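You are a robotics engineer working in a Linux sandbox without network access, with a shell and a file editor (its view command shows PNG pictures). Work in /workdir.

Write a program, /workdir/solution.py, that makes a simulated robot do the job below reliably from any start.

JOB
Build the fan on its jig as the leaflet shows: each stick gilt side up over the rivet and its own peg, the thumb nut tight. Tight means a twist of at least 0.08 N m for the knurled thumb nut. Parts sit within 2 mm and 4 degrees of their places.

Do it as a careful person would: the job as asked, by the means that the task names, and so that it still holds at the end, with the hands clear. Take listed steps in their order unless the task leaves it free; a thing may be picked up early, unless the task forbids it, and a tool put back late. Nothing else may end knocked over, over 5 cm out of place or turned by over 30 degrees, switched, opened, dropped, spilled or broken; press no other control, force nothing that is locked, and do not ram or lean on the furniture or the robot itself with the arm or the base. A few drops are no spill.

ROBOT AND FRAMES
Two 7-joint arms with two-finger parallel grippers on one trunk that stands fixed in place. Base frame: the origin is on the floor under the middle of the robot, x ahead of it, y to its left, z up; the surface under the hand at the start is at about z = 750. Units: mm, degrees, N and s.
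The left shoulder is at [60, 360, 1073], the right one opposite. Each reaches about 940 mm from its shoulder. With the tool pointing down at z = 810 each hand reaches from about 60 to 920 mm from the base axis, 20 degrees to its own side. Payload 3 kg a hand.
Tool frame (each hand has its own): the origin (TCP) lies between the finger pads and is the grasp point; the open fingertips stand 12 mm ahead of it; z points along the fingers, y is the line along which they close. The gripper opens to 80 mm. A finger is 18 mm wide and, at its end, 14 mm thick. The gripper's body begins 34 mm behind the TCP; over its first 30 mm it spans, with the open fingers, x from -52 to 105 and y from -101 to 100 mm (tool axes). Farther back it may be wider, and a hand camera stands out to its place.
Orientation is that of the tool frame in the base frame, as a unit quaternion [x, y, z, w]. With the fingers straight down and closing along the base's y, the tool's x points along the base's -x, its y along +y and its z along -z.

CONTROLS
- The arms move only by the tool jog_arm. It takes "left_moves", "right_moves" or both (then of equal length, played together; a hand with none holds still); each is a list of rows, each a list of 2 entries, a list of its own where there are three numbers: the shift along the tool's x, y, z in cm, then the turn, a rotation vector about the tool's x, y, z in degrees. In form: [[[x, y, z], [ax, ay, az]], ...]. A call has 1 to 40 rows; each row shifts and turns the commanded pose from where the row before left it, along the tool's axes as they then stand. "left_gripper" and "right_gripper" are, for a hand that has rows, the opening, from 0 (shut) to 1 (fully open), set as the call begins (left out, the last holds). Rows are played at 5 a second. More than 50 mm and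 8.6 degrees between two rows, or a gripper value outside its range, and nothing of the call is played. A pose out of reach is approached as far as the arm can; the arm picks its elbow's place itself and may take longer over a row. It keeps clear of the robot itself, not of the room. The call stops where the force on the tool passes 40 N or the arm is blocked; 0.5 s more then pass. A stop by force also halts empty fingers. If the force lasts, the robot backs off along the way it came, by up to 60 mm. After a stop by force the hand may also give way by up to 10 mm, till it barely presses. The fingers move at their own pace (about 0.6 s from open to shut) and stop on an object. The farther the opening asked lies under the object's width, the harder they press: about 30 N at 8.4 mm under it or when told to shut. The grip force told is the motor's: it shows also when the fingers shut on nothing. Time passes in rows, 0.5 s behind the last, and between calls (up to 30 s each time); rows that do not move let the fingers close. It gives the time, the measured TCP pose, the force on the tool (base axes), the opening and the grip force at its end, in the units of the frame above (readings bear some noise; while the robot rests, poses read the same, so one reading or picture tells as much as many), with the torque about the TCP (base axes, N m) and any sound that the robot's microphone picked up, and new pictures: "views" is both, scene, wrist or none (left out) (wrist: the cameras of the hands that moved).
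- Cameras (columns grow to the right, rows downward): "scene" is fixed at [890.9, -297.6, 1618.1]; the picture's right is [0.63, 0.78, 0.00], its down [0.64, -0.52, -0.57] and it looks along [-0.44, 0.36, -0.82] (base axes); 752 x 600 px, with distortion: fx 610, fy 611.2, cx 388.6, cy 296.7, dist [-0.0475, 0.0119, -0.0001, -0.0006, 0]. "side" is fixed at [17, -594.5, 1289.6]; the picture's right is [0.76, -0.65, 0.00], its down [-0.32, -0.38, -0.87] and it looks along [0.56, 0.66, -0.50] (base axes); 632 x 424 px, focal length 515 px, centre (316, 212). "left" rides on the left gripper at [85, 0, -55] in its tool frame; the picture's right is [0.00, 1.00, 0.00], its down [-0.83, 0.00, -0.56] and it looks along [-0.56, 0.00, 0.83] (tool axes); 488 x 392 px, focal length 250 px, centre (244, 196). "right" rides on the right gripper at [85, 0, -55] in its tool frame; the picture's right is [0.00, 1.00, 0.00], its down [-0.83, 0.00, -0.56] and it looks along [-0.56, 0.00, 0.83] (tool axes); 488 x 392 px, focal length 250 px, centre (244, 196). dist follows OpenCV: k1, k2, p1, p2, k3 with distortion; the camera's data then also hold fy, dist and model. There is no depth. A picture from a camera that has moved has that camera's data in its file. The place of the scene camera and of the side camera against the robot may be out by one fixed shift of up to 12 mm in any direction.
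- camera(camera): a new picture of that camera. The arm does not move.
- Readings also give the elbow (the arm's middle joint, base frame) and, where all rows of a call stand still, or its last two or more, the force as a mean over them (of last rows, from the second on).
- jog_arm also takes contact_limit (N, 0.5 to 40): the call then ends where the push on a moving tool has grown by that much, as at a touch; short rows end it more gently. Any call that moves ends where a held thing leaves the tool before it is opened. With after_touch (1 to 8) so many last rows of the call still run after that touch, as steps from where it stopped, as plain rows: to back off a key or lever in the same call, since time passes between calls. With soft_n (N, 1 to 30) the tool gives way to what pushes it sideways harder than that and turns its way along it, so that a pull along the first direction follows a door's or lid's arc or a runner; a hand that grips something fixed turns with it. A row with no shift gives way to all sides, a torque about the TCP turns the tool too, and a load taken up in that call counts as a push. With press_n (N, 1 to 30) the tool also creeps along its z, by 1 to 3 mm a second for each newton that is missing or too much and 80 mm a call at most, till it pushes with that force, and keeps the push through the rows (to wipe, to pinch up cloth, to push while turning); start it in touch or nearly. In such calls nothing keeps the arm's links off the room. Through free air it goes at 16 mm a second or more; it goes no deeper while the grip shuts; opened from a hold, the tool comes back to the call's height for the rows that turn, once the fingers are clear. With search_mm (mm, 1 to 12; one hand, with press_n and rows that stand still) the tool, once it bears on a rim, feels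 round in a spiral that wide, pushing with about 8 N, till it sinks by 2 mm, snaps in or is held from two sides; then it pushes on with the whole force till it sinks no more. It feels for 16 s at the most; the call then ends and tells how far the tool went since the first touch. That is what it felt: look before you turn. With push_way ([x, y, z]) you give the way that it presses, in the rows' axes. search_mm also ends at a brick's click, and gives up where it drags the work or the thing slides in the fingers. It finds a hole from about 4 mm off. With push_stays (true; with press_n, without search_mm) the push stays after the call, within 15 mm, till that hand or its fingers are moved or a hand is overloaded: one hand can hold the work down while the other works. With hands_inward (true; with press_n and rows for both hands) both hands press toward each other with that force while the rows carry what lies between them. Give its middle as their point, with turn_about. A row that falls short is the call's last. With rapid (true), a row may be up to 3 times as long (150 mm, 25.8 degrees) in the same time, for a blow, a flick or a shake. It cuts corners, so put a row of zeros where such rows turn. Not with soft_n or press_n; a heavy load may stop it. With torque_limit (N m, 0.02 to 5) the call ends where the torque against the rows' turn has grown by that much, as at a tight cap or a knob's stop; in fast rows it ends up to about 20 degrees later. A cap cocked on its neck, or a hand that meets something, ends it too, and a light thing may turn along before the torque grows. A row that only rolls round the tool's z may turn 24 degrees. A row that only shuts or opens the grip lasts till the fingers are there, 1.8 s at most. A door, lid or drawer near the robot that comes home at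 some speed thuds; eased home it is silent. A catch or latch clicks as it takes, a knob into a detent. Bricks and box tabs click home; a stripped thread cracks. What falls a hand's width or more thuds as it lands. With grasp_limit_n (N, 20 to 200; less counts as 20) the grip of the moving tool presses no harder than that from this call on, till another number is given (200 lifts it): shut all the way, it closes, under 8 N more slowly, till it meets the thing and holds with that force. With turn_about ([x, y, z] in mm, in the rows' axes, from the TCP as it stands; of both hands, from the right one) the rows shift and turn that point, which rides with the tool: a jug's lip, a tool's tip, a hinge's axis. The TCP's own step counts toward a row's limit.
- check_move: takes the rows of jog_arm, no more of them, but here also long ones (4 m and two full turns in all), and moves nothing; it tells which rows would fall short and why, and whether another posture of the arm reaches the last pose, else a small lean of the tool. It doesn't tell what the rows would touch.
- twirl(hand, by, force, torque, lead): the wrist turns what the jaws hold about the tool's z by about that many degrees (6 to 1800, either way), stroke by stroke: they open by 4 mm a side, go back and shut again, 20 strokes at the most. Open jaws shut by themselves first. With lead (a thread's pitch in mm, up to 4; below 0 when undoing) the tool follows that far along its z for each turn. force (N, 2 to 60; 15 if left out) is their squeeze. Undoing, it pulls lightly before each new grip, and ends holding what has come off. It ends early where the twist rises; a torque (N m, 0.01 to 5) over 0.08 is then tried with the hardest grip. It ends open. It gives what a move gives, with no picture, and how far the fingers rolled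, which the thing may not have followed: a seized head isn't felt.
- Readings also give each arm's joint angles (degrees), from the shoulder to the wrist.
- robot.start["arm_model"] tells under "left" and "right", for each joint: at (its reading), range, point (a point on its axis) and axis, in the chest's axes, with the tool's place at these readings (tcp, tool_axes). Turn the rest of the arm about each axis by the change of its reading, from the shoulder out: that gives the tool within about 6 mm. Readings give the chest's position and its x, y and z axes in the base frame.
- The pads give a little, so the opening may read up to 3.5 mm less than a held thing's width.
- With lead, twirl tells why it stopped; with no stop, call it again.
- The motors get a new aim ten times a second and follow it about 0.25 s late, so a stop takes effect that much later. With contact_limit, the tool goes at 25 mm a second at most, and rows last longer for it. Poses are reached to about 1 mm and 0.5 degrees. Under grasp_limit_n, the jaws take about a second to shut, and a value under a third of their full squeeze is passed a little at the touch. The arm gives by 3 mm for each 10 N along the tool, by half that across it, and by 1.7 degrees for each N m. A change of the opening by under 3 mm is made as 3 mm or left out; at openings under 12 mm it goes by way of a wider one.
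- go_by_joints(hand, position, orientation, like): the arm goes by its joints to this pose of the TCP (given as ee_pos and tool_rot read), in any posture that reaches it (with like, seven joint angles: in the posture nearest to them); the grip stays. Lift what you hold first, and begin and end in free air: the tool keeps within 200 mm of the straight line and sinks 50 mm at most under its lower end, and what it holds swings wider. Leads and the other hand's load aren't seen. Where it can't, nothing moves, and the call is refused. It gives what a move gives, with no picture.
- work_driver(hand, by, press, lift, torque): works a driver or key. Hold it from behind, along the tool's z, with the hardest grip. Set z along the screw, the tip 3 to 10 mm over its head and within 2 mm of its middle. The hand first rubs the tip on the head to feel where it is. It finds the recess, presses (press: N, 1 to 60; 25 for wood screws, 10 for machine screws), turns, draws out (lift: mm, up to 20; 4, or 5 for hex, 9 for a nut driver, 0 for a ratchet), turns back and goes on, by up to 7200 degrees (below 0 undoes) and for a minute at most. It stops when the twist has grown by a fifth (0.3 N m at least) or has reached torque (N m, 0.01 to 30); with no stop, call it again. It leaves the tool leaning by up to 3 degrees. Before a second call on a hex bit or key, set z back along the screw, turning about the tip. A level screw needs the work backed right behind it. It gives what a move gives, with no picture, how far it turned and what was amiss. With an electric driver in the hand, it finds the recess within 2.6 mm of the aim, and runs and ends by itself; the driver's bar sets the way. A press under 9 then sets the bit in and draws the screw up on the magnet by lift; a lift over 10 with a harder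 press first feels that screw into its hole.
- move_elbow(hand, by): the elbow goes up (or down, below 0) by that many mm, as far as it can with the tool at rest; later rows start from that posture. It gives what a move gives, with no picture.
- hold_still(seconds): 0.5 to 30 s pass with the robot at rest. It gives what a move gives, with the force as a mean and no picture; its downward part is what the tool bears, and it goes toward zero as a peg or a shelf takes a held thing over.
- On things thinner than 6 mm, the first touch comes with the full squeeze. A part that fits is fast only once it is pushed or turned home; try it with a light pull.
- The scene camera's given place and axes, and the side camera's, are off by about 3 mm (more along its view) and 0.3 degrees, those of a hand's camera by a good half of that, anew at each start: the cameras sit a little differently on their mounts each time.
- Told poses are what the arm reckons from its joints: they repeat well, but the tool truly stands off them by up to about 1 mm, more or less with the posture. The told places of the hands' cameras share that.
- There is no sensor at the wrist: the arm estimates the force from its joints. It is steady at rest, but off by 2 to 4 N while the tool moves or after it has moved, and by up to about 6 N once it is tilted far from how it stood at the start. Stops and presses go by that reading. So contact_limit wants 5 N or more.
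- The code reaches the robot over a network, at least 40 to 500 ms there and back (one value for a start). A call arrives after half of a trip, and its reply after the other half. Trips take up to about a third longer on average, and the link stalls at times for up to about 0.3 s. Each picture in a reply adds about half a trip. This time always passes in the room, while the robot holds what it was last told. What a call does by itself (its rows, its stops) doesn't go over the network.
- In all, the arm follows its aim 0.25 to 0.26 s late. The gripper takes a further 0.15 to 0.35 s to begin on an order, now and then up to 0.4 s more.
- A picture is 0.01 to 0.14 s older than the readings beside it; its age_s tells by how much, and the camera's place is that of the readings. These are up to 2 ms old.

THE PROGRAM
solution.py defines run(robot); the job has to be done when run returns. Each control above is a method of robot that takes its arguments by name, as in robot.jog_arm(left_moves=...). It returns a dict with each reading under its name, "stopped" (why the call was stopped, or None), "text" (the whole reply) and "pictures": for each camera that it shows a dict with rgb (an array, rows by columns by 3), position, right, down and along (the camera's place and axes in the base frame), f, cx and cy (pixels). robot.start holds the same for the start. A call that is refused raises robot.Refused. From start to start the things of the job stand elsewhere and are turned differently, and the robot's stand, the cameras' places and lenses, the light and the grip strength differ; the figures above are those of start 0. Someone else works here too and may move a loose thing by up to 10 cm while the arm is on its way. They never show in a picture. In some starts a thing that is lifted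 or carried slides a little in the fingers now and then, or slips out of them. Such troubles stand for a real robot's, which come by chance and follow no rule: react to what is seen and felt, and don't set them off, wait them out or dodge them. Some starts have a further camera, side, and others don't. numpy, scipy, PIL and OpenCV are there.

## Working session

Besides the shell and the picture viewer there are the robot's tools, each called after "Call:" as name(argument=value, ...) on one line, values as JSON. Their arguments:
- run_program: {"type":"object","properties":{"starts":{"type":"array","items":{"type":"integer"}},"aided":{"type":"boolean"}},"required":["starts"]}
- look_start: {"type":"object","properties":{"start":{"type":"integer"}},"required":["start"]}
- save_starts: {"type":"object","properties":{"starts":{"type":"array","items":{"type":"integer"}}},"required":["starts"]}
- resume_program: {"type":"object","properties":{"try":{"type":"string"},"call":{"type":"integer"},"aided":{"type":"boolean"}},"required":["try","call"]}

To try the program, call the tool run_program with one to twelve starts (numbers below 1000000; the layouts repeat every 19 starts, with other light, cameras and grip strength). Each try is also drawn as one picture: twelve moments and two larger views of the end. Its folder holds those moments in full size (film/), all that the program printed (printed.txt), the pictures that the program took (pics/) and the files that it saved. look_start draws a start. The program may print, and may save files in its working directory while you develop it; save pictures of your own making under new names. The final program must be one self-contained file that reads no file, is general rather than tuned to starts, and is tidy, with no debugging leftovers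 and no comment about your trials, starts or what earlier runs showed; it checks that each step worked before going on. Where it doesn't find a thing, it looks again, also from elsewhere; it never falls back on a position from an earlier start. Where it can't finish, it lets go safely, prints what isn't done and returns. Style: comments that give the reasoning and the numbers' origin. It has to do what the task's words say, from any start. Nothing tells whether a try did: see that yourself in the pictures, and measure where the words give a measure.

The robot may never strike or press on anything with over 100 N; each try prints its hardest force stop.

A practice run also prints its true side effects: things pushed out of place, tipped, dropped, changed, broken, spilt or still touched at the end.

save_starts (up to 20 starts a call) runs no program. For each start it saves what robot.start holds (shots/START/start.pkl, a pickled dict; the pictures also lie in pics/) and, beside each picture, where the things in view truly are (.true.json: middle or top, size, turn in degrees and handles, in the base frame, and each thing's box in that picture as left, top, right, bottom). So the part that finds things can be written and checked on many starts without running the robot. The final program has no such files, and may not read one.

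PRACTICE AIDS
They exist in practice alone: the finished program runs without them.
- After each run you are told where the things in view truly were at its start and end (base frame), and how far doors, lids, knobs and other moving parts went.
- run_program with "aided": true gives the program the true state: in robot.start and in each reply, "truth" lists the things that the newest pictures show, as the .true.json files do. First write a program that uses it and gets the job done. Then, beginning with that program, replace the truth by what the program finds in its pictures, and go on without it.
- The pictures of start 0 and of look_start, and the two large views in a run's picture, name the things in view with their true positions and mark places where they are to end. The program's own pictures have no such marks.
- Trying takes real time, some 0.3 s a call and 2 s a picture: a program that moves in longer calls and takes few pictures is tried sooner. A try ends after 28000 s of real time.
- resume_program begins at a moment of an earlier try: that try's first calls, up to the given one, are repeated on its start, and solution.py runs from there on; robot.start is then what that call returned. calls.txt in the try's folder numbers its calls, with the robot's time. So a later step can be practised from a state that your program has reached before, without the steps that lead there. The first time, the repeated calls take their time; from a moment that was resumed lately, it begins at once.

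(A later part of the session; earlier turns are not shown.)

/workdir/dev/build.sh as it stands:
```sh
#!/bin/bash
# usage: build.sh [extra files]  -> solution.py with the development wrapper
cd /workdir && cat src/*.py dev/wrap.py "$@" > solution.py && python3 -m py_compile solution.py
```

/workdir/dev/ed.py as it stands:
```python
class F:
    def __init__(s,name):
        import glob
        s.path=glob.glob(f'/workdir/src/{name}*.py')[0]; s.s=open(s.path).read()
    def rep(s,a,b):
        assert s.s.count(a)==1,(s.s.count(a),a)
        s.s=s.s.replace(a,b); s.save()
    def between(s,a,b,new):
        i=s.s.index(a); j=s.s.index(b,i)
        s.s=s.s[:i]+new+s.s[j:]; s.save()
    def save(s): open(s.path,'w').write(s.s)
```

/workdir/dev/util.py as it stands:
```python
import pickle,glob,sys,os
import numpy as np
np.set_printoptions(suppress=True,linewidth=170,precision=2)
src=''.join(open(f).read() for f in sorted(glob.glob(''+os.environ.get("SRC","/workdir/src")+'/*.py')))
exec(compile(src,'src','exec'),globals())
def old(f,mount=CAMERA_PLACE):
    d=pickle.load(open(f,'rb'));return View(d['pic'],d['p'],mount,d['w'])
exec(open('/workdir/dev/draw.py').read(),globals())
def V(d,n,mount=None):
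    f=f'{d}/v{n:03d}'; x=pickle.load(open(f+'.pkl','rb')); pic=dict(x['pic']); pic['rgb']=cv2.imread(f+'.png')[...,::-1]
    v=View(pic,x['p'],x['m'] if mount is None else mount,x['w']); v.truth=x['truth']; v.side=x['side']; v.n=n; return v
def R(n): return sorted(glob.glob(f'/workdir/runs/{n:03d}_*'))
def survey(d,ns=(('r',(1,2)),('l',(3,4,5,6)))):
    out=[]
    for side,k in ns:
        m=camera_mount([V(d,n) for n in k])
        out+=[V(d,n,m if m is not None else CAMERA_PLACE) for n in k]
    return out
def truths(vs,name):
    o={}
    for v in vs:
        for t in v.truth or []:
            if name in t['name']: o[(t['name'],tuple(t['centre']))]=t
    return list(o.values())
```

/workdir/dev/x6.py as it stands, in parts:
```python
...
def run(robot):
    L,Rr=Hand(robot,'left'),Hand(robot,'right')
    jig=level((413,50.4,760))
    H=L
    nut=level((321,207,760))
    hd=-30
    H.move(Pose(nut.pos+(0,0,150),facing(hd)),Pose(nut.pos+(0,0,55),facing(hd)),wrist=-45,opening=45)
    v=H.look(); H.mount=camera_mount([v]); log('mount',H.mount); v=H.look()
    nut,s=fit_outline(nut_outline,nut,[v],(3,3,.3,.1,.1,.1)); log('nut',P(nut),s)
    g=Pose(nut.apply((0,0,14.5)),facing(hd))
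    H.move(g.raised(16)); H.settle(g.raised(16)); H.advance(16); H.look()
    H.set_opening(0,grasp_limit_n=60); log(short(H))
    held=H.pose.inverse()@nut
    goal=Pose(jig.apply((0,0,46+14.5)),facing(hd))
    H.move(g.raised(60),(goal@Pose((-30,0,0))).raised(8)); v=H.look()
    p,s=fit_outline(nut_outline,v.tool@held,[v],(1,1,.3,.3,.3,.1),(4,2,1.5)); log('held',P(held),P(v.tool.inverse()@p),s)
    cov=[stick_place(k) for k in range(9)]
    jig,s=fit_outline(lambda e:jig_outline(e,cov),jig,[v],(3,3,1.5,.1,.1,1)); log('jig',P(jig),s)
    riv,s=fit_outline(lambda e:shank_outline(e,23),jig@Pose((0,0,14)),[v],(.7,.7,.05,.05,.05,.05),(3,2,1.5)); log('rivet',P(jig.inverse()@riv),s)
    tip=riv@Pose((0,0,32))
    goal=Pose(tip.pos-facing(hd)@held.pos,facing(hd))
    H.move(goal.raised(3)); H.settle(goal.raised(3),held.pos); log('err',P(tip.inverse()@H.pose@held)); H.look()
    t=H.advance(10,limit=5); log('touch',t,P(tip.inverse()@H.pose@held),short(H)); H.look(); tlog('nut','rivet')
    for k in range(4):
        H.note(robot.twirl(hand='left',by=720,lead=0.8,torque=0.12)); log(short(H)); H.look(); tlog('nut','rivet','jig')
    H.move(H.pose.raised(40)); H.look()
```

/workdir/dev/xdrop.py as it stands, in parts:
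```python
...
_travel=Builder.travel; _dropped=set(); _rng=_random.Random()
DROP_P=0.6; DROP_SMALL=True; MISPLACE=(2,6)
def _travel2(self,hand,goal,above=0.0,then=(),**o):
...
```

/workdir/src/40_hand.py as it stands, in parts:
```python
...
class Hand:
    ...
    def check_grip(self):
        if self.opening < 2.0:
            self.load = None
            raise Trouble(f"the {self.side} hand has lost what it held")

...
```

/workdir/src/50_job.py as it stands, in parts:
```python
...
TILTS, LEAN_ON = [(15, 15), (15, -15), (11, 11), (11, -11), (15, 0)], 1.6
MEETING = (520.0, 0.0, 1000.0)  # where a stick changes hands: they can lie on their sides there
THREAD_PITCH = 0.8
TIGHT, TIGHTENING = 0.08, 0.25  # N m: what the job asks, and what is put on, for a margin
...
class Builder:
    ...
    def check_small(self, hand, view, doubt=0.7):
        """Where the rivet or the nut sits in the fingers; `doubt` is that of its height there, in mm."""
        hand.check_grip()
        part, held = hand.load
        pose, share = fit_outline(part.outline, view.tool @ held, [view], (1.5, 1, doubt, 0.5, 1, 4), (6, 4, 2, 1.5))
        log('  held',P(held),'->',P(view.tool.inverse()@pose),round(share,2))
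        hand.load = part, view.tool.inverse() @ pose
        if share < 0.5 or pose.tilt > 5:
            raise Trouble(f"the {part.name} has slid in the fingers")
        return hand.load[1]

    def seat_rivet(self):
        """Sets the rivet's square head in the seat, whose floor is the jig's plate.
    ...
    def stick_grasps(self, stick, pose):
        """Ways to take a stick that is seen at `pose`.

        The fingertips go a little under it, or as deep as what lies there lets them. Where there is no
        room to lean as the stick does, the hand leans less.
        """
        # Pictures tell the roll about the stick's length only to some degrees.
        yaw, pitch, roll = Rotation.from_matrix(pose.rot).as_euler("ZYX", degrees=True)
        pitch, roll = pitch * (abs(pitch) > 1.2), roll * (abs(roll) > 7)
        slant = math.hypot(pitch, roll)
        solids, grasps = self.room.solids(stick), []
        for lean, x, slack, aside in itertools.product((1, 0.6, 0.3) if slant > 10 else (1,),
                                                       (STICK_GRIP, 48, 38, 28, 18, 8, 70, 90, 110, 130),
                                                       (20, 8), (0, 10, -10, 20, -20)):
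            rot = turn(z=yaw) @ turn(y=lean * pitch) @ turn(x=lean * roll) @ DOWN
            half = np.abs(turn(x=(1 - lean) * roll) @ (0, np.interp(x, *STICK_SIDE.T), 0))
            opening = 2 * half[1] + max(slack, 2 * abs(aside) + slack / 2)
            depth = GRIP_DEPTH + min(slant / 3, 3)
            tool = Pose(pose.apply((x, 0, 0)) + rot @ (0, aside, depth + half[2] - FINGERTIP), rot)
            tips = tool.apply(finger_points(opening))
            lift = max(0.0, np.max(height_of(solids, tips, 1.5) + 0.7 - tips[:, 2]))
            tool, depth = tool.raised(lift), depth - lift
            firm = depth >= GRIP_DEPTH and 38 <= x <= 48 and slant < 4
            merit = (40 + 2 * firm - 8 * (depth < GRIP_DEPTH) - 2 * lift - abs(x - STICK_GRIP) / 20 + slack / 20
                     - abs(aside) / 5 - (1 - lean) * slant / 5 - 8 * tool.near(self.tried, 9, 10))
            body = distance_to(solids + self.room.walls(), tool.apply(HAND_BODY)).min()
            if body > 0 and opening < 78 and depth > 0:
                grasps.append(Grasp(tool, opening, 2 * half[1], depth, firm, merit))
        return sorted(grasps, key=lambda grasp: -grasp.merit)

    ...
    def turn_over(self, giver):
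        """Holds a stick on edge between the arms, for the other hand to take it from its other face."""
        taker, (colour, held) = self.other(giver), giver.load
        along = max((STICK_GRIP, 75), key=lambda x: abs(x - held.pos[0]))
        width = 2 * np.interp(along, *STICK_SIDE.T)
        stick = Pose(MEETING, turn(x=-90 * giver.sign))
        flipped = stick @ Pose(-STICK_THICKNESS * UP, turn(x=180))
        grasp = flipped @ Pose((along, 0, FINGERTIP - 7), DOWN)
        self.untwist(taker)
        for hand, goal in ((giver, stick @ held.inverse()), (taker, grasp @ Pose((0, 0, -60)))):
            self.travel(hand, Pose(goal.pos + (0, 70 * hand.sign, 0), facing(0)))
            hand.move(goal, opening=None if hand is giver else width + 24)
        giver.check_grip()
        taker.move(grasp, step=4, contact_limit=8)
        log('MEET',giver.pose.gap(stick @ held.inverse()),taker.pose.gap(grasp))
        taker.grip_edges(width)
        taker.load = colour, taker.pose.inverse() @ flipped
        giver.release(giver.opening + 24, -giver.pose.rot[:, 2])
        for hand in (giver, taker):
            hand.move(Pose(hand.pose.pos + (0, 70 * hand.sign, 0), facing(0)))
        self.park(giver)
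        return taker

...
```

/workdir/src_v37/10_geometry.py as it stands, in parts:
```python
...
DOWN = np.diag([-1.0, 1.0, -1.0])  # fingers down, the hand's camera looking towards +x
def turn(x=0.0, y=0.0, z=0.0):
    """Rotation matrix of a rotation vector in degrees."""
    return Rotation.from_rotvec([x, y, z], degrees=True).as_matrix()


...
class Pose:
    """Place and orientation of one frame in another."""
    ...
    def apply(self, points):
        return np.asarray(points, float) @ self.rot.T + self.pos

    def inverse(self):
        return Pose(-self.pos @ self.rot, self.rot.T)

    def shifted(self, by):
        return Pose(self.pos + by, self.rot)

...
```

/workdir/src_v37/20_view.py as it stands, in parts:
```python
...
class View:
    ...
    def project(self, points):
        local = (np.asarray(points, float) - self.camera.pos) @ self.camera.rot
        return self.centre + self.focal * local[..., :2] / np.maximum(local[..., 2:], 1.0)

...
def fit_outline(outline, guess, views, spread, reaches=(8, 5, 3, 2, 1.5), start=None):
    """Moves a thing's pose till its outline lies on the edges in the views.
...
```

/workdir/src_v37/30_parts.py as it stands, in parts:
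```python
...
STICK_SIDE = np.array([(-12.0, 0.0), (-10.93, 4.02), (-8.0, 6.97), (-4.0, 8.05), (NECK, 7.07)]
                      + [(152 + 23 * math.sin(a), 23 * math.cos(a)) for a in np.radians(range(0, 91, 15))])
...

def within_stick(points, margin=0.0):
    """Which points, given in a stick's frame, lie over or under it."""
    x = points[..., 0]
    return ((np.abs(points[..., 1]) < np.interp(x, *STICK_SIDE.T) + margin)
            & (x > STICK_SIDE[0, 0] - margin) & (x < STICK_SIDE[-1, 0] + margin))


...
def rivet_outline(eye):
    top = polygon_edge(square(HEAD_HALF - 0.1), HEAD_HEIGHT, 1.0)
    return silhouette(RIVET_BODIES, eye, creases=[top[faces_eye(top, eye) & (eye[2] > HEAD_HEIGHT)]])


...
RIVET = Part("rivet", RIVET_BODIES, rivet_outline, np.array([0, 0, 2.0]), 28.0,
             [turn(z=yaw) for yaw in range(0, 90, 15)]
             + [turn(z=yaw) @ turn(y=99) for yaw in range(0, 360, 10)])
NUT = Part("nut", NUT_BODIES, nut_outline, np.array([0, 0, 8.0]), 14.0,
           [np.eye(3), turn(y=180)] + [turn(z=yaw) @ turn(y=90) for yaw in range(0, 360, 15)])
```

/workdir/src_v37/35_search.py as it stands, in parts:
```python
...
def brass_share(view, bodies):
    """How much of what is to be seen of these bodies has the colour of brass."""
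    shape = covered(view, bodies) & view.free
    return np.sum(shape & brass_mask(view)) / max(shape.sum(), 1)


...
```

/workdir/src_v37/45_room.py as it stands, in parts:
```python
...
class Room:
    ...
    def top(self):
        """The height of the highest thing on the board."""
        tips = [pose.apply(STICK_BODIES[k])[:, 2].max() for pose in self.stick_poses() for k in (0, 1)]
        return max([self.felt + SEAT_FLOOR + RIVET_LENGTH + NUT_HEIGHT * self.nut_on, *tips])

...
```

```bash
cd /workdir; f=runs/039_start59/log.txt; n=$(grep -n "PICK rivet" $f | head -1 | cut -d: -f1); sed -n "$n,+42p" $f | cut -c1-210; echo; grep -n -B6 -A1 "did not meet the edges" $f | cut -c1-200; f=runs/039_start64/log.txt; n=$(grep -n "TRIAL 0 0 23" $f | head -1 | cut -d: -f1); sed -n "$((n-22)),+30p" $f | cut -c1-210
```

```text
PICK rivet right (361.52,-35.00,786.92) yaw -90.00 tilt 180.00 (90.0, array([0., 0., 0.])) 20.0
    r t=86.5 [361.9 -35.3 833.9] h 90.0 sw [-0.16 -0.16] w 32.5 gf 0.0 f [-0.8 -0.6  0.5] q [ 22  12  23 148 -13  22 -34] 
    r t=87.9 [361.9 -35.3 833.9] h 90.0 sw [-0.16 -0.16] w 32.5 gf 0.0 f [-0.9 -0.8  0.4] q [ 22  12  23 148 -13  22 -34] 
  look v012
  seen (362.03,-34.69,758.79) yaw 2.22 tilt 1.07 1.0
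  TRUE fan rivet [361.0, -35.0, 775.0] -177.0 0 [759.0, 791.0]
    r t=89.6 [360.8 -35.2 802.5] h 90.0 sw [0.24 0.08] w 32.5 gf 0.1 f [-1.1 -0.3  0.7] q [ 24  17  20 147 -18  18 -29] 
    r t=91.2 [362.2 -34.4 802.5] h 90.0 sw [0.24 0.08] w 32.5 gf 0.1 f [-0.4 -0.4  0.8] q [ 24  17  20 146 -18  18 -30] 
    r t=93.9 [362.  -33.6 787.3] h 90.0 sw [0.24 0.08] w 32.5 gf 0.0 f [-0.7 -0.7  0.4] q [ 26  20  17 146 -21  16 -28] 
    r t=96.4 [362.  -33.6 787.3] h 90.0 sw [0.24 0.08] w 4.0 gf 34.8 f [-0.6 -0.8  0.5] q [ 26  20  17 146 -21  16 -28] 
    r t=98.1 [362.3 -33.9 802.8] h 90.0 sw [0.24 0.08] w 4.0 gf 35.2 f [-1.5 -1.2  0.6] q [ 24  18  20 146 -19  18 -29] 
    r t=101.7 [442.5  51.3 809.5] h 87.7 sw [-0.16 -0.  ] w 4.0 gf 34.8 f [-1.  -0.8  1.1] q [ 27  29  19 124 -19  30 -27] 
    r t=103.8 [442.9  51.2 801.5] h 87.7 sw [-0.16 -0.  ] w 4.0 gf 35.1 f [-1.5  0.3  1.3] q [ 27  30  19 123 -20  29 -27] stopped in row 6 (right hand): the force on the tool changed by as much as was asked; t
  touch 801.5
    r t=105.5 [443.   51.4 801.5] h 87.7 sw [-0.24  0.08] w 4.0 gf 34.4 f [-3.  -0.9  5.6] q [ 27  30  19 123 -20  29 -27] 
  home 801.5 [ 1.05 -0.04 28.51] 760.1909041035565
  TRUE fan rivet [442.0, 50.0, 789.0] -179.0 0 [773.0, 805.0]
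    r t=108.3 [412.   52.3 835.9] h 87.7 sw [ 0.25 -0.24] w 4.0 gf 34.4 f [0.3 0.4 1.6] q [ 26  24  22 128 -17  31 -27] 
    r t=109.6 [412.1  52.3 835.9] h 87.7 sw [ 0.25 -0.24] w 4.0 gf 34.7 f [0.3 0.4 1.7] q [ 26  24  22 128 -17  31 -27] 
  look v013
  jig (413.72,49.77,760.33) yaw 0.10 tilt 0.12 0.98
  held (1.05,-0.04,27.17) yaw -92.22 tilt 178.68 -> (-1.19,-0.03,27.12) yaw -92.22 tilt 178.85 0.84
    r t=111.5 [413.7  48.3 807.7] h 87.7 sw [-0.09  0.24] w 4.0 gf 34.9 f [ 0.3 -0.7  1.6] q [ 28  27  20 128 -20  28 -25] 
    r t=113.0 [413.2  49.3 809. ] h 87.7 sw [-0.09  0.24] w 4.0 gf 34.8 f [-0.7 -0.9  1.2] q [ 28  27  20 128 -20  28 -25] 
    r t=114.5 [414.6  48.8 808.9] h 87.7 sw [-0.09  0.24] w 4.0 gf 35.4 f [-0.3 -0.4  1.2] q [ 28  27  20 128 -20  28 -25] 
    r t=116.1 [413.9  48.3 808.6] h 87.7 sw [-0.09  0.24] w 4.0 gf 34.9 f [ 0.1 -0.9  0.3] q [ 28  27  20 128 -20  28 -25] 
    r t=117.6 [414.2  49.7 808.7] h 87.7 sw [-0.09  0.24] w 4.0 gf 35.0 f [-0.1 -1.1  0.9] q [ 28  27  20 128 -20  28 -25] 
    r t=119.1 [412.7  48.8 809.4] h 87.7 sw [-0.09  0.24] w 4.0 gf 34.5 f [-0.3 -0.8  0.5] q [ 28  27  20 128 -20  28 -25] 
    r t=120.7 [412.8  48.7 806. ] h 87.7 sw [-0.09  0.24] w 4.0 gf 35.0 f [ 0.7 -1.3  0.8] q [ 28  27  20 128 -20  28 -24] stopped in row 4 (right hand): the force on the tool changed by as much as was asked; t
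  seat [-0.08  0.85 -4.55] True
    r t=122.5 [413.   48.8 805.9] h 87.7 sw [-0.09  0.24] w 4.0 gf 34.5 f [-0.1 -2.1  5.3] q [ 28  27  20 128 -20  28 -24] 
  pressed 4.399999999999977
    r t=125.2 [413.4  48.2 833.6] h 88.1 sw [ 0.16 -0.16] w 4.0 gf 35.0 f [-0.5 -0.1  1.2] q [ 26  24  22 129 -17  30 -27] 
    r t=126.6 [413.4  48.2 833.7] h 88.1 sw [ 0.16 -0.16] w 4.0 gf 35.0 f [-0.6 -0.1  1.2] q [ 26  24  22 129 -17  30 -27] 
  look v014
  jig (413.52,49.74,760.35) yaw 0.12 tilt 0.10 0.98
  held (-1.19,-0.03,27.15) yaw -92.22 tilt 178.85 -> (-1.17,0.11,27.13) yaw -92.92 tilt 178.84 0.82
    r t=128.4 [413.9  49.  809. ] h 87.2 sw [-0.16 -0.  ] w 4.0 gf 34.9 f [-1.2 -1.4  0.4] q [ 28  27  20 128 -20  28 -24] 
    r t=130.0 [413.   48.5 808.9] h 87.2 sw [-0.16 -0.  ] w 4.0 gf 35.0 f [-0.4 -0.7  0. ] q [ 28  27  20 128 -20  28 -24] 
    r t=131.5 [413.4  49.8 808.6] h 87.2 sw [-0.16 -0.  ] w 4.0 gf 34.3 f [-1.  -1.4  0. ] q [ 28  27  20 128 -20  28 -24] 
    r t=133.1 [413.7  49.1 808.9] h 87.2 sw [-0.16 -0.  ] w 4.0 gf 35.2 f [-1.8 -0.6  0.3] q [ 28  27  20 128 -20  28 -24] 
    r t=134.9 [414.2  49.  805.8] h 87.2 sw [-0.16 -0.  ] w 4.0 gf 34.7 f [-0.8  0.2  0.4] q [ 28  27  20 128 -20  27 -24] stopped in row 4 (right hand): the force on the tool changed by as much as was asked; t
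  seat [ 0.14 -0.61 -4.31] True

765-    r t=1152.4 [ 596.3  -66.9 1000.5] h -0.5 sw [90. -0.] w 44.5 gf 0.1 f [-1.8  0.5 -0.7] q [ 23  23 -14 121 102  88 -54] 
766-    r t=1156.8 [594.8  -6.8 999.8] h 0.2 sw [89.92  0.  ] w 44.5 gf 0.0 f [-0.6  0.9 -1. ] q [ 28  25 -13 118 106  84 -53] 
767-MEET (np.float64(1.0444118185738063), np.float64(0.2835998228999299)) (np.float64(0.3464101615138281), np.float64(0.1810843126070868))
768-    r t=1159.3 [594.9  -6.9 999.8] h 0.2 sw [89.92  0.  ] w 23.0 gf 34.9 f [-0.6  1.  -1. ] q [ 28  25 -13 118 106  84 -53] 
769-    r t=1161.8 [594.9  -6.9 999.8] h 0.2 sw [89.92  0.  ] w 45.0 gf 0.1 f [-0.9  1.1 -1.2] q [ 28  25 -13 118 106  84 -53] 
770-    r t=1163.8 [ 594.   -46.8 1000.2] h 0.2 sw [89.92  0.  ] w 45.0 gf 0.2 f [-2.4  2.1 -1.3] q [ 26  24 -14 121 103  87 -53] 
771:TROUBLE the right hand's fingers did not meet the edges
772-    l t=1164.9 [562.8   8.8 999.5] h 0.2 sw [-89.92  -0.38] w 13.5 gf 27.0 f [-4.3 -1.1  1.1] q [ -1  22  20 124 101  74 -58] 
--
839-    l t=1286.5 [ 594.7   67.7 1000.3] h 0.2 sw [-90.     0.38] w 45.0 gf 0.1 f [-2.5  2.2  0.6] q [ 15  23  -6 121  99  86 -54] 
840-    l t=1291.1 [ 594.6    7.1 1000.3] h 0.2 sw [-90.     0.38] w 45.0 gf 0.1 f [-2.1 -0.6  1.6] q [ 19  24  -2 118 104  81 -54] 
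841-MEET (np.float64(1.0581234151961472), np.float64(0.5558064636390747)) (np.float64(0.5099019513592339), np.float64(0.2562727885580807))
842-    l t=1293.6 [ 594.6    7.  1000.1] h -0.2 sw [-90.49  -0.  ] w 22.6 gf 34.4 f [-1.7 -0.4  0.9] q [ 19  25  -2 118 104  81 -54] 
843-    l t=1296.2 [ 594.7    7.1 1000.2] h -0.2 sw [-90.16  -0.13] w 44.6 gf 0.0 f [-1.6 -0.3  0.7] q [ 19  24  -2 118 104  81 -54] 
844-    l t=1298.2 [ 594.8   46.8 1000.3] h -0.2 sw [-90.16  -0.13] w 44.6 gf 0.1 f [-3.  -0.3  1.3] q [ 16  23  -4 120 101  84 -54] 
845:TROUBLE the left hand's fingers did not meet the edges
846-    r t=1299.3 [563.   -8.1 999.6] h 0.0 sw [90.16 -0.25] w 13.5 gf 28.3 f [-2.1  1.5 -1.9] q [ 12  21   6 124 104  78 -57] 
  grasp [43.95 -0.02  8.3 ] (376.90,306.15,780.14) yaw -89.91 tilt 180.00 (np.float64(34.50542372881356), np.float64(14.50542372881356), 3.7, True, 43.0) 0.9230769230769231
    l t=269.8 [377.  306.6 789.8] h 90.4 sw [-0.32  0.33] w 33.6 gf 0.0 f [-0.4 -0.8  1.1] q [  7   8   2 168  -1   3 101] 
    l t=271.4 [378.  305.7 780.5] h 90.3 sw [-0.32  0.33] w 33.6 gf 0.1 f [-0.4 -1.1  0.9] q [  8  11   1 168  -2   1 101] 
  down 0.35954473828121536
    l t=273.6 [378.  305.7 780.5] h 90.3 sw [-0.32  0.33] w 13.7 gf 18.6 f [-0.3 -1.1  0.9] q [  8  11   1 168  -2   1 101] 
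    l t=275.4 [378.  305.7 780.5] h 90.3 sw [-0.32  0.33] w 13.7 gf 18.3 f [-0.4 -1.3  1. ] q [  8  11   1 168  -2   1 101] 
  gilt 0.9230769230769231
    l t=276.8 [377.3 306.5 789.9] h 90.3 sw [-0.32  0.33] w 13.7 gf 18.5 f [-1.2 -0.6 -1.1] q [  7   8   2 168  -1   3 101] 
    l t=279.7 [444.9  96.5 824. ] h 55.9 sw [ 0.04 -0.41] w 13.7 gf 18.4 f [ 0.4 -1.2 -0.2] q [ 23  15  10 144  -8  22  96] 
    l t=280.6 [444.9  96.5 824.1] h 55.9 sw [ 0.04 -0.41] w 13.7 gf 17.4 f [ 0.4 -1.3 -0.2] q [ 23  15  10 144  -8  22  96] 
  look v022
  held [43.67  0.02  8.29] [0.17 0.16 0.08] 0.98 1
  jig (412.83,49.50,760.01) yaw -0.20 tilt 0.26 0.92
  rivet [ 0.29 -0.23  0.  ] 0.96
    l t=281.9 [437.4  85.8 817.8] h 55.9 sw [-0.3   0.16] w 13.7 gf 18.1 f [ 0.7 -0.9  0.1] q [ 24  16  11 144  -8  20  98] 
    l t=283.1 [438.4  85.2 818.8] h 55.9 sw [-0.3   0.16] w 13.7 gf 18.2 f [ 0.4 -1.2 -0.1] q [ 24  16  11 143  -8  21  98] 
    l t=284.3 [437.5  85.8 819.1] h 55.9 sw [-0.3   0.16] w 13.7 gf 18.3 f [ 0.5 -1.  -0.6] q [ 24  16  11 144  -8  21  98] 
    l t=286.0 [438.3  85.  812.5] h 55.9 sw [-0.32 -0.35] w 13.7 gf 18.0 f [-0.4 -1.   0.4] q [ 25  17  10 143  -9  20  99] 
    l t=290.1 [436.6  84.4 809.4] h 55.8 sw [ 0.36 -4.21] w 13.7 gf 18.4 f [-0.5 -1.   0. ] q [ 29  18   6 142 -17  21 106] 
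    l t=291.0 [436.6  84.4 809.3] h 55.8 sw [ 0.36 -4.21] w 13.7 gf 18.5 f [-0.5 -1.2 -0.1] q [ 29  18   6 142 -17  21 106] 
  look v023
  held [42.69  0.29  0.25] [-0.05 13.11 -0.32] 0.94 16
TRIAL 0 0 23 (15, 15) [-0.29  0.62  5.75] slip [-0.22 12.94 -0.42]
    l t=293.7 [436.8  83.8 822.1] h 56.1 sw [ -0.13 -12.94] w 13.7 gf 18.8 f [ 1.1 -2.  -0.6] q [ 44  16  -6 142 -26  26 118] 
    l t=295.7 [443.8  96.2 826.6] h 56.6 sw [ -0.19 -13.2 ] w 13.7 gf 18.1 f [-0.5 -2.1  1.1] q [ 43  15  -7 142 -27  26 117] 
    l t=296.7 [443.8  96.2 826.6] h 56.6 sw [ -0.19 -13.2 ] w 13.7 gf 18.8 f [-0.6 -2.1  1.1] q [ 43  15  -7 142 -27  26 117] 
  look v024
  held [42.75  0.28  0.21] [-0.2  13.12 -0.31] 0.96 1
TROUBLE the stick sits badly in the fingers
    l t=297.6 [443.8  96.2 826.6] h 56.6 sw [ -0.19 -13.2 ] w 13.7 gf 18.0 f [-0.5 -2.1  1.1] q [ 43  15  -7 142 -27  26 117] 
PUTBACK guard (377.93,263.19,770.58) yaw 89.92 tilt 0.00 14.911392691271999 [-0.2  13.12 -0.31]
```

```bash
cd /workdir; cat dev/draw.py; cat > /tmp/a.py <<'E'
exec(open('/workdir/dev/util.py').read())
def log(*a): print(*a)
d='runs/039_start59'
v=V(d,13)
ims=[]
def crop(v,p,r=40,s=8):
    c=v.project(p); x,y=int(c[0]),int(c[1])
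    return (x-r,y-r,x+r,y+r)
for held in (Pose((1.05,-0.04,27.17),DOWN.T@turn(z=-87.78)),Pose((-1.19,-0.03,27.12),DOWN.T@turn(z=-87.78))):
    pose=v.tool@held
    e=rivet_outline(pose.inverse().apply(v.camera.pos))
    px=v.project(pose.apply(e[:,:3]))
    c=px.mean(0).astype(int); s=8; r=45
    im=cv2.resize(np.ascontiguousarray(v.rgb[c[1]-r:c[1]+r,c[0]-r:c[0]+r,::-1]).astype(np.uint8),None,fx=s,fy=s,interpolation=cv2.INTER_CUBIC)
    for p in px:
        q=((p-c+r+0.5)*s).astype(int); cv2.circle(im,tuple(q),2,(0,0,255),-1)
    ims.append(im)
cv2.imwrite('/tmp/m.png',np.hstack(ims))
E
python3 /tmp/a.py
```

```text
def overlay(view,items,scale=2,crop=None):
    im=np.clip(view.rgb,0,255).astype(np.uint8)[...,::-1]
    im=cv2.resize(im,None,fx=scale,fy=scale,interpolation=cv2.INTER_CUBIC)
    for outline,pose,col in items:
        e=outline(pose.inverse().apply(view.camera.pos)) if callable(outline) else outline
        px=view.project(pose.apply(e[:,:3]))
        for p in (px+0.5)*scale-0.5:
            if np.all(np.abs(p)<1e4): cv2.circle(im,tuple(int(round(v*8)) for v in p),8,col,-1,cv2.LINE_AA,3)
    if crop: im=im[int(crop[1]*scale):int(crop[3]*scale),int(crop[0]*scale):int(crop[2]*scale)]
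    return im
def tile(ims,cols,out='/tmp/m.png'):
    h=max(i.shape[0] for i in ims);w=max(i.shape[1] for i in ims)
    ims=[cv2.copyMakeBorder(i,0,h-i.shape[0],0,w-i.shape[1],0) for i in ims]
    while len(ims)%cols: ims.append(np.zeros_like(ims[0]))
    cv2.imwrite(out,np.vstack([np.hstack(ims[i:i+cols]) for i in range(0,len(ims),cols)]))
def P(p): return f"({p.pos[0]:.2f},{p.pos[1]:.2f},{p.pos[2]:.2f}) yaw {p.yaw:.2f} tilt {p.tilt:.2f}"
```

View /tmp/m.png

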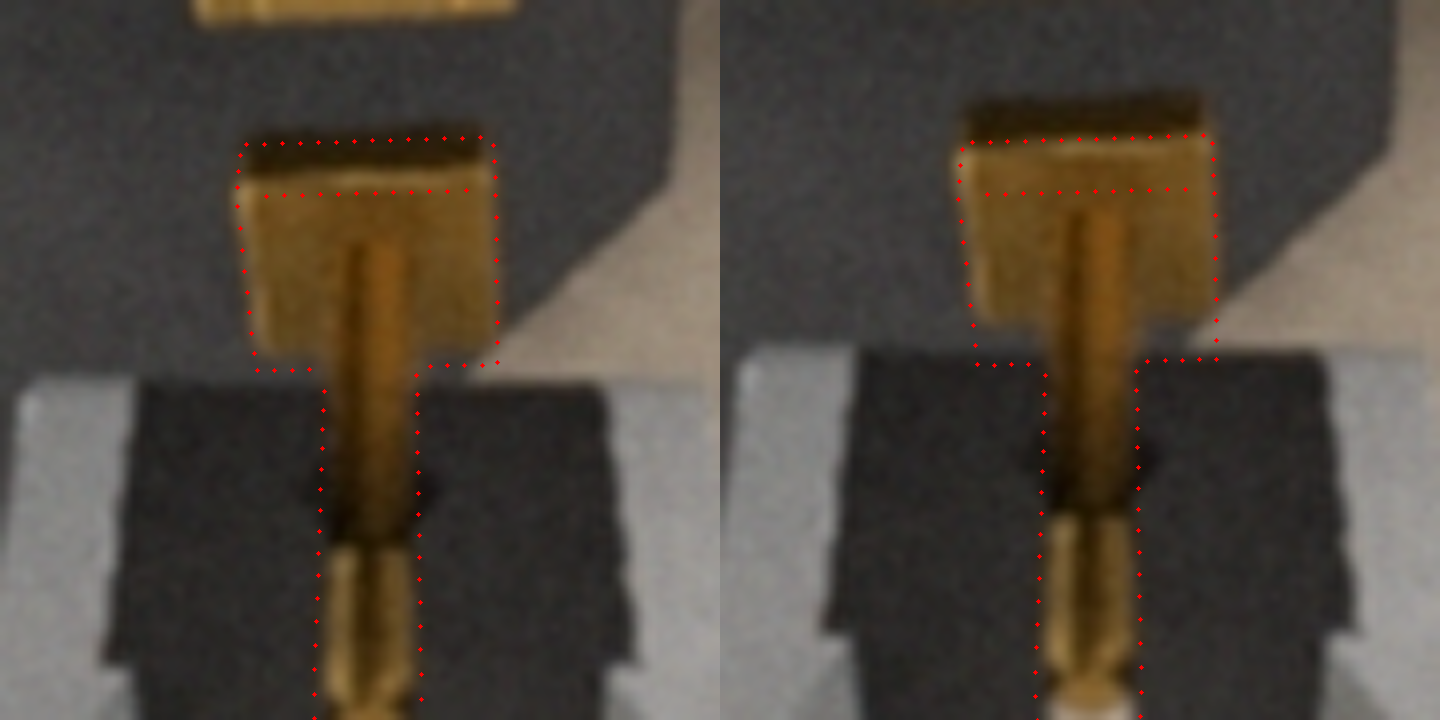

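```bash
cd /workdir; cat > dev/t5.py <<'E'
exec(open('/workdir/dev/util.py').read())
import re
def log(*a): pass
for d in sorted(glob.glob('/workdir/runs/03*')+glob.glob('/workdir/runs/02[5-9]*')+glob.glob('/workdir/runs/04*')):
    if not os.path.exists(d+'/log.txt'): continue
    n=None; part=None; lines=open(d+'/log.txt').read().split('\n')
    for i,l in enumerate(lines):
        m=re.match(r'  look v(\d+)',l)
        if m: n=int(m[1])
        m=re.match(r'PICK (\w+)',l)
        if m: part=RIVET if m[1]=='rivet' else NUT
        m=re.match(r'  held \((\S+),(\S+),(\S+)\) yaw (\S+) tilt (\S+) -> (.*)',l)
        if m:
            v=V(d,n); x,y,z,yaw=map(float,m.groups()[:4])
            held=Pose((x,y,z),turn(z=yaw)@turn(x=180)); doubt=0.1 if part is RIVET else 0.7
            out=[]
            for dx in (0,-2,2):
                p,s=fit_outline(part.outline,(v.tool@Pose((dx,0,0)))@held,[v],(1.5,1,doubt,0.5,1,4),(4,2,1.5))
                q=v.tool.inverse()@p; out.append(f"{q.pos[0]:5.2f},{q.pos[1]:5.2f} {s:.2f}")
            res=next((k for k in lines[i:i+30] if 'pressed' in k or 'NUT on' in k),'')
            print(d[-11:],n,part.name,f"{x:5.2f} ->",m[6].split(')')[0],m[6].split()[-1],'|',' | '.join(out),res[:16])
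E
python3 dev/t5.py
```

```text
/026_start3 10 rivet -0.75 -> (-1.24,-0.09,27.65 0.97 | -0.75,-0.16 0.97 | -2.24,-0.24 0.72 | -0.73,-0.17 0.97 
026_start41 10 rivet -0.54 -> (0.12,-0.16,28.82 0.93 |  1.43,-0.07 0.83 | -1.30, 0.29 0.72 |  1.53,-0.19 0.91 
030_start41 10 rivet  0.52 -> (0.31,-0.17,27.58 0.94 |  0.31,-0.21 0.94 |  0.17,-0.12 0.84 |  0.33,-0.21 0.94 
030_start42 10 rivet  0.55 -> (0.21,0.04,27.62 0.98 |  0.06, 0.06 1.00 |  0.02, 0.06 1.00 |  0.10, 0.06 0.98 
031_start39 10 rivet -0.04 -> (-0.38,0.01,27.23 1.0 | -0.84,-0.05 1.00 | -0.88,-0.08 1.00 |  3.19,-0.25 0.58 
031_start39 11 rivet -0.38 -> (-0.29,0.04,27.10 1.0 | -0.55,-0.09 1.00 | -1.60,-0.01 0.71 | -0.51,-0.07 1.00 
031_start39 59 nut  0.55 -> (0.56,0.07,13.67 1.0 |  0.76, 0.11 1.00 |  0.43, 0.13 1.00 |  1.05, 0.09 1.00 NUT on [-0.59 -0
031_start41 10 rivet -0.10 -> (-0.00,-0.12,28.13 0.95 |  0.08,-0.15 0.95 | -1.07,-0.28 0.63 |  0.11,-0.15 0.95 
031_start41 70 nut  1.45 -> (1.62,0.02,12.62 0.9 | -0.75,-0.05 0.76 |  0.56,-0.01 0.90 |  3.68,-0.66 0.68 NUT on [-0.72 -0
032_start46 13 nut  0.41 -> (0.89,0.12,13.38 1.0 |  0.89, 0.09 1.00 |  0.60, 0.10 1.00 |  1.72, 1.68 0.57 
032_start50 10 nut  1.00 -> (1.56,-0.03,12.39 0.88 |  1.54,-0.20 0.92 |  1.09, 0.00 0.88 |  1.09, 0.58 0.48 
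033_start44 11 rivet  0.22 -> (-0.28,0.04,28.05 0.94 |  0.07, 0.07 0.98 |  0.04, 0.09 0.93 |  1.28, 0.16 0.75 
033_start44 52 nut -0.04 -> (-0.01,-0.08,12.56 1.0 |  0.18,-0.06 1.00 | -0.16,-0.06 1.00 |  2.46, 0.13 0.61 NUT on [-0.69 -0
033_start50 10 rivet -0.53 -> (-0.69,-0.15,27.53 0.96 | -0.45,-0.13 0.95 | -1.08,-0.04 0.96 | -0.42,-0.12 0.95 
033_start50 11 rivet -0.69 -> (-1.32,-0.22,28.16 0.98 | -0.71,-0.09 0.98 | -1.20,-0.06 0.80 | -0.66,-0.15 0.96 
033_start50 82 nut  0.64 -> (0.81,-0.01,13.57 1.0 |  1.19,-0.06 1.00 |  0.90,-0.09 1.00 |  1.50,-0.04 1.00 NUT on [-0.34 -0
034_start45 25 rivet  0.73 -> (-0.03,0.04,28.45 0.98 |  0.26, 0.06 0.98 |  0.12, 0.10 0.97 |  0.29, 0.05 0.98 
034_start54 25 rivet  1.15 -> (-0.05,-0.19,28.25 1.0 |  0.22,-0.16 1.00 |  0.13,-0.13 0.93 |  3.87, 0.41 0.79 
035_start45 63 rivet -0.62 -> (0.18,-0.08,26.36 0.88 |  0.17,-0.03 0.87 | -2.95,-0.12 0.60 |  0.29, 0.07 0.95   pressed 0.1000
035_start54 25 rivet -0.07 -> (1.09,-0.01,26.49 0.94 |  1.14,-0.06 0.95 | -1.15,-0.12 0.68 |  1.18,-0.02 0.94   pressed 0.0
037_start64 18 rivet  0.10 -> (0.17,0.09,26.69 0.7 |  1.21, 0.03 0.98 | -2.67, 0.23 0.91 |  1.25, 0.05 0.98   pressed 0.1000
037_start64 64 nut -0.22 -> (-0.76,-0.01,13.44 1.0 | -0.47, 0.05 1.00 | -0.93, 0.04 1.00 | -0.02, 0.07 1.00 NUT on [-0.32  0
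037_start73 13 rivet  0.01 -> (0.28,0.01,26.98 0.93 |  0.26,-0.01 0.93 | -1.92, 0.18 0.53 |  0.29,-0.01 0.93   pressed 0.2000
037_start73 54 nut  1.27 -> (1.06,0.11,13.81 0.79 |  0.91,-0.06 0.82 |  0.30, 0.00 0.79 |  2.54, 1.21 0.66 NUT on [-0.03  0
038_start59 23 rivet -1.31 -> (-0.74,-0.10,26.14 0.96 | -0.91,-0.14 0.89 | -3.87,-0.22 0.81 | -0.64,-0.00 0.95   pressed -0.100
038_start62 28 rivet  1.18 -> (2.02,-0.14,25.89 0.95 |  2.01,-0.06 0.97 | -1.36,-0.04 0.80 |  2.02,-0.07 0.95   pressed 0.0
039_start59 13 rivet  1.05 -> (-1.19,-0.03,27.12 0.84 |  2.22,-0.07 0.92 | -1.23, 0.04 0.84 |  2.26,-0.07 0.92   pressed 4.3999
039_start59 14 rivet -1.19 -> (-1.17,0.11,27.13 0.82 | -1.17, 0.17 0.80 | -1.29, 0.20 0.80 | -1.05, 0.17 0.82   pressed 4.2999
039_start59 15 rivet -1.17 -> (-1.15,0.09,27.18 0.87 | -1.14, 0.16 0.87 | -1.22, 0.17 0.84 | -1.04, 0.15 0.87   pressed 4.2000
039_start59 16 rivet -1.15 -> (-1.12,0.19,27.12 0.87 | -1.10, 0.24 0.89 | -2.39, 0.33 0.68 | -1.00, 0.24 0.87   pressed 4.3999
039_start59 17 rivet -1.12 -> (-0.87,0.16,26.98 0.89 | -0.80, 0.21 0.87 | -0.91, 0.22 0.87 | -0.76, 0.22 0.89   pressed 4.2999
039_start59 18 rivet -0.87 -> (-1.08,0.20,27.17 0.8 | -1.06, 0.34 0.84 | -1.14, 0.34 0.83 | -1.00, 0.34 0.84   pressed 4.2000
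039_start59 19 rivet -1.08 -> (-1.10,0.25,27.24 0.87 | -1.11, 0.37 0.89 | -1.17, 0.37 0.87 | -1.04, 0.36 0.85   pressed 4.3999
039_start59 32 rivet -0.32 -> (0.23,-0.26,26.71 0.93 |  0.24,-0.19 0.93 | -2.53,-0.53 0.70 |  0.61, 0.08 0.87   pressed 0.0
039_start64 14 rivet  1.22 -> (1.91,0.08,26.74 0.98 |  1.91, 0.06 0.98 | -1.75, 0.23 0.68 |  1.96, 0.06 0.98   pressed 0.1000
```

```bash
cd /workdir; python3 - <<'E'
s=open('dev/t5.py').read()
s=s.replace("for dx in (0,-2,2):","for dx in (0,-1.7,1.7,3.4,-3.4):").replace("(4,2,1.5))","(3,2,1.5))")
s=s.replace('''out.append(f"{q.pos[0]:5.2f},{q.pos[1]:5.2f} {s:.2f}")''','''b=brass_share(v,[p.apply(part.bodies[0][part.bodies[0][:,2]>3.9])]); out.append(f"{q.pos[0]:5.2f} {s:.2f} {b:.2f}")''')
open('dev/t5.py','w').write(s)
E
python3 dev/t5.py
```

```text
/026_start3 10 rivet -0.75 -> (-1.24,-0.09,27.65 0.97 | -0.75 0.97 0.96 | -2.24 0.67 0.91 | -0.73 0.97 0.97 |  2.95 0.61 0.88 | -3.44 0.80 0.89 
026_start41 10 rivet -0.54 -> (0.12,-0.16,28.82 0.93 |  0.83 0.61 0.90 | -1.36 0.78 0.78 |  1.52 0.91 0.92 |  1.54 0.91 0.92 | -3.08 0.52 0.72 
030_start41 10 rivet  0.52 -> (0.31,-0.17,27.58 0.94 |  0.30 0.94 0.94 |  0.23 0.86 0.95 |  0.33 0.94 0.94 |  4.05 0.56 0.85 | -1.09 0.61 0.90 
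030_start42 10 rivet  0.55 -> (0.21,0.04,27.62 0.98 |  0.06 1.00 0.97 |  0.03 1.00 0.97 |  3.48 0.78 0.91 |  3.72 0.81 0.88 | -3.67 0.86 0.96 
031_start39 10 rivet -0.04 -> (-0.38,0.01,27.23 1.0 | -0.84 1.00 0.96 | -0.88 1.00 0.96 |  3.21 0.59 0.89 |  3.28 0.58 0.90 | -1.74 0.82 0.96 
031_start39 11 rivet -0.38 -> (-0.29,0.04,27.10 1.0 | -0.55 1.00 0.97 | -0.58 1.00 0.97 | -0.51 1.00 0.97 |  3.45 0.51 0.90 | -4.79 0.76 0.96 
031_start39 59 nut  0.55 -> (0.56,0.07,13.67 1.0 |  0.77 1.00 0.92 |  0.48 1.00 0.92 |  0.97 0.68 0.93 |  3.69 0.60 0.82 | -0.16 0.83 0.93 NUT on [-0.59 -0
031_start41 10 rivet -0.10 -> (-0.00,-0.12,28.13 0.95 |  0.08 0.95 0.95 | -0.98 0.63 0.90 |  0.10 0.95 0.95 |  3.92 0.51 0.85 | -3.36 0.67 0.80 
031_start41 70 nut  1.45 -> (1.62,0.02,12.62 0.9 | -0.59 0.73 0.94 |  0.59 0.86 0.91 |  3.62 0.67 0.80 |  4.16 0.68 0.78 |  0.25 0.90 0.91 NUT on [-0.72 -0
032_start46 13 nut  0.41 -> (0.89,0.12,13.38 1.0 |  0.90 1.00 0.93 |  0.64 1.00 0.93 |  2.43 0.53 0.91 |  4.34 0.52 0.81 | -1.41 0.69 0.93 
032_start50 10 nut  1.00 -> (1.56,-0.03,12.39 0.88 |  1.56 0.88 0.94 |  1.25 0.88 0.95 |  3.26 0.55 0.88 |  3.82 0.52 0.82 | -3.14 0.73 0.93 
033_start44 11 rivet  0.22 -> (-0.28,0.04,28.05 0.94 |  0.07 0.97 0.93 |  0.04 0.87 0.93 |  0.14 0.91 0.93 |  3.54 0.69 0.85 | -4.16 0.86 0.93 
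033_start44 52 nut -0.04 -> (-0.01,-0.08,12.56 1.0 |  0.18 1.00 0.91 | -0.11 1.00 0.91 |  1.40 0.63 0.88 |  3.04 0.54 0.84 | -3.49 0.75 0.92 NUT on [-0.69 -0
033_start50 10 rivet -0.53 -> (-0.69,-0.15,27.53 0.96 | -0.45 0.95 0.96 | -0.97 0.96 0.98 | -0.43 0.95 0.96 |  3.23 0.61 0.92 | -4.25 0.79 0.97 
033_start50 11 rivet -0.69 -> (-1.32,-0.22,28.16 0.98 | -0.71 0.98 0.98 | -0.87 0.98 0.99 | -0.66 0.95 0.98 |  3.05 0.64 0.91 | -4.49 0.90 0.99 
033_start50 82 nut  0.64 -> (0.81,-0.01,13.57 1.0 |  1.18 1.00 0.95 |  0.95 1.00 0.95 |  1.67 0.81 0.94 |  3.53 0.55 0.92 | -2.52 0.85 0.95 NUT on [-0.34 -0
034_start45 25 rivet  0.73 -> (-0.03,0.04,28.45 0.98 |  0.26 0.98 0.99 |  0.09 0.98 0.98 |  0.29 0.98 0.99 |  3.47 0.65 0.92 | -3.34 0.84 0.89 
034_start54 25 rivet  1.15 -> (-0.05,-0.19,28.25 1.0 |  0.21 1.00 0.94 |  0.18 0.95 0.94 |  3.86 0.79 0.90 |  3.90 0.79 0.90 | -3.53 0.82 0.95 
035_start45 63 rivet -0.62 -> (0.18,-0.08,26.36 0.88 |  0.17 0.87 0.94 | -2.96 0.62 0.86 |  0.29 0.95 0.93 |  0.31 0.95 0.93 | -3.32 0.79 0.86   pressed 0.1000
035_start54 25 rivet -0.07 -> (1.09,-0.01,26.49 0.94 |  1.15 0.94 0.94 | -0.88 0.82 0.85 |  1.17 0.94 0.94 |  1.19 0.95 0.94 | -2.96 0.78 0.81   pressed 0.0
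037_start64 18 rivet  0.10 -> (0.17,0.09,26.69 0.7 |  1.21 0.98 0.96 | -2.67 0.88 0.97 |  1.24 0.98 0.96 |  5.01 0.60 0.89 | -2.72 0.88 0.97   pressed 0.1000
037_start64 64 nut -0.22 -> (-0.76,-0.01,13.44 1.0 | -0.47 1.00 0.91 | -0.86 1.00 0.91 |  0.82 0.67 0.90 |  3.30 0.00 0.83 | -1.24 1.00 0.92 NUT on [-0.32  0
037_start73 13 rivet  0.01 -> (0.28,0.01,26.98 0.93 |  0.26 0.93 0.94 | -1.95 0.55 0.88 |  0.28 0.93 0.94 |  3.90 0.45 0.87 | -2.88 0.55 0.87   pressed 0.2000
037_start73 54 nut  1.27 -> (1.06,0.11,13.81 0.79 |  0.90 0.82 0.92 |  0.38 0.79 0.92 |  2.37 0.62 0.86 |  5.12 0.66 0.79 | -0.09 0.79 0.92 NUT on [-0.03  0
038_start59 23 rivet -1.31 -> (-0.74,-0.10,26.14 0.96 | -1.02 0.96 0.95 | -3.86 0.81 0.92 | -0.65 0.95 0.96 |  2.33 0.73 0.89 | -3.90 0.83 0.92   pressed -0.100
038_start62 28 rivet  1.18 -> (2.02,-0.14,25.89 0.95 |  1.99 0.94 0.94 | -1.01 0.70 0.85 |  2.03 0.97 0.94 |  4.38 0.65 0.88 | -1.43 0.76 0.83   pressed 0.0
039_start59 13 rivet  1.05 -> (-1.19,-0.03,27.12 0.84 |  2.22 0.92 0.90 | -1.21 0.84 0.86 |  2.25 0.92 0.90 |  2.29 0.92 0.90 | -1.30 0.82 0.88   pressed 4.3999
039_start59 14 rivet -1.19 -> (-1.17,0.11,27.13 0.82 | -1.15 0.80 0.89 | -1.64 0.73 0.89 |  2.04 0.81 0.91 |  2.29 0.94 0.91 | -4.43 0.74 0.86   pressed 4.2999
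039_start59 15 rivet -1.17 -> (-1.15,0.09,27.18 0.87 | -1.14 0.87 0.87 | -2.59 0.84 0.85 |  1.70 0.83 0.87 |  2.46 0.96 0.89 | -2.63 0.86 0.85   pressed 4.2000
039_start59 16 rivet -1.15 -> (-1.12,0.19,27.12 0.87 | -1.10 0.89 0.85 | -2.51 0.79 0.84 |  1.70 0.85 0.85 |  2.49 0.96 0.87 | -4.17 0.71 0.83   pressed 4.3999
039_start59 17 rivet -1.12 -> (-0.87,0.16,26.98 0.89 | -0.80 0.87 0.84 | -2.28 0.88 0.84 | -0.77 0.89 0.84 |  2.71 0.94 0.89 | -4.60 0.68 0.81   pressed 4.2999
039_start59 18 rivet -0.87 -> (-1.08,0.20,27.17 0.8 | -1.10 0.84 0.87 | -1.14 0.83 0.87 |  1.85 0.94 0.86 |  2.38 0.98 0.87 | -2.50 0.86 0.84   pressed 4.2000
039_start59 19 rivet -1.08 -> (-1.10,0.25,27.24 0.87 | -1.11 0.89 0.86 | -2.52 0.94 0.85 |  2.01 0.90 0.87 |  2.46 0.95 0.88 | -2.56 0.93 0.85   pressed 4.3999
039_start59 32 rivet -0.32 -> (0.23,-0.26,26.71 0.93 |  0.19 0.88 0.92 | -2.82 0.70 0.84 |  0.62 0.89 0.94 |  0.63 0.89 0.94 | -3.02 0.75 0.84   pressed 0.0
039_start64 14 rivet  1.22 -> (1.91,0.08,26.74 0.98 |  1.91 0.98 0.91 | -1.73 0.68 0.91 |  1.94 0.98 0.91 |  5.50 0.55 0.84 | -1.79 0.70 0.91   pressed 0.1000
```

```bash
cd /workdir; cat > /tmp/e1.py <<'E'
exec(open('/workdir/dev/ed.py').read())
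f=F('50')
f.rep('''        """Where the rivet or the nut sits in the fingers; `doubt` is that of its height there, in mm."""
        hand.check_grip()
        part, held = hand.load
        pose, share = fit_outline(part.outline, view.tool @ held, [view], (1.5, 1, doubt, 0.5, 1, 4), (6, 4, 2, 1.5))
''','''        """Where the rivet or the nut sits in the fingers; `doubt` is that of its height there, in mm.

        Its side can be as dark as the plate, and a fit may then settle on the wrong edge, 3.4 mm off.
        So fits are started from several places along the pads.
        """
        hand.check_grip()
        part, held = hand.load
        pose, share = max((fit_outline(part.outline, view.tool @ held.shifted((slide, 0, 0)), [view],
                                       (1.5, 1, doubt, 0.5, 1, 4), (3, 2, 1.5))
                           for slide in (0, 1.7, -1.7, 3.4, -3.4)), key=lambda fit: fit[1])
''')
f.rep('''            half = np.abs(turn(x=(1 - lean) * roll) @ (0, np.interp(x, *STICK_SIDE.T), 0))
''','''            half = np.abs(turn(x=(1 - lean) * roll) @ (0, stick_width(x) / 2, 0))
''')
f.rep('''        width = 2 * np.interp(along, *STICK_SIDE.T)
        stick = Pose(MEETING, turn(x=-90 * giver.sign))
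''','''        width = stick_width(along)
        stick = Pose((*MEETING, self.room.top() + 130), turn(x=-90 * giver.sign))  # a hand is 208 mm wide
''')
f.rep('''MEETING = (520.0, 0.0, 1000.0)  # where a stick changes hands: they can lie on their sides there
''','''MEETING = (520.0, 0.0)  # where a stick changes hands: both can lie on their sides there
''')
f=F('30')
f.rep('''def within_stick(points''','''def stick_width(x):
    """The width that the 18 mm pads meet when they take a stick this far from its hole."""
    return 2 * np.interp((x - 9, x + 9), *STICK_SIDE.T).max()


def within_stick(points''')
E
python3 /tmp/e1.py; sed -i 's/^DROP_P=0.6; DROP_SMALL=True; MISPLACE=(2,6)/DROP_P=0.6; DROP_SMALL=True; MISPLACE=(6,)/' dev/xdrop.py; dev/build.sh dev/xdrop.py && echo ok
```

```text
ok
```

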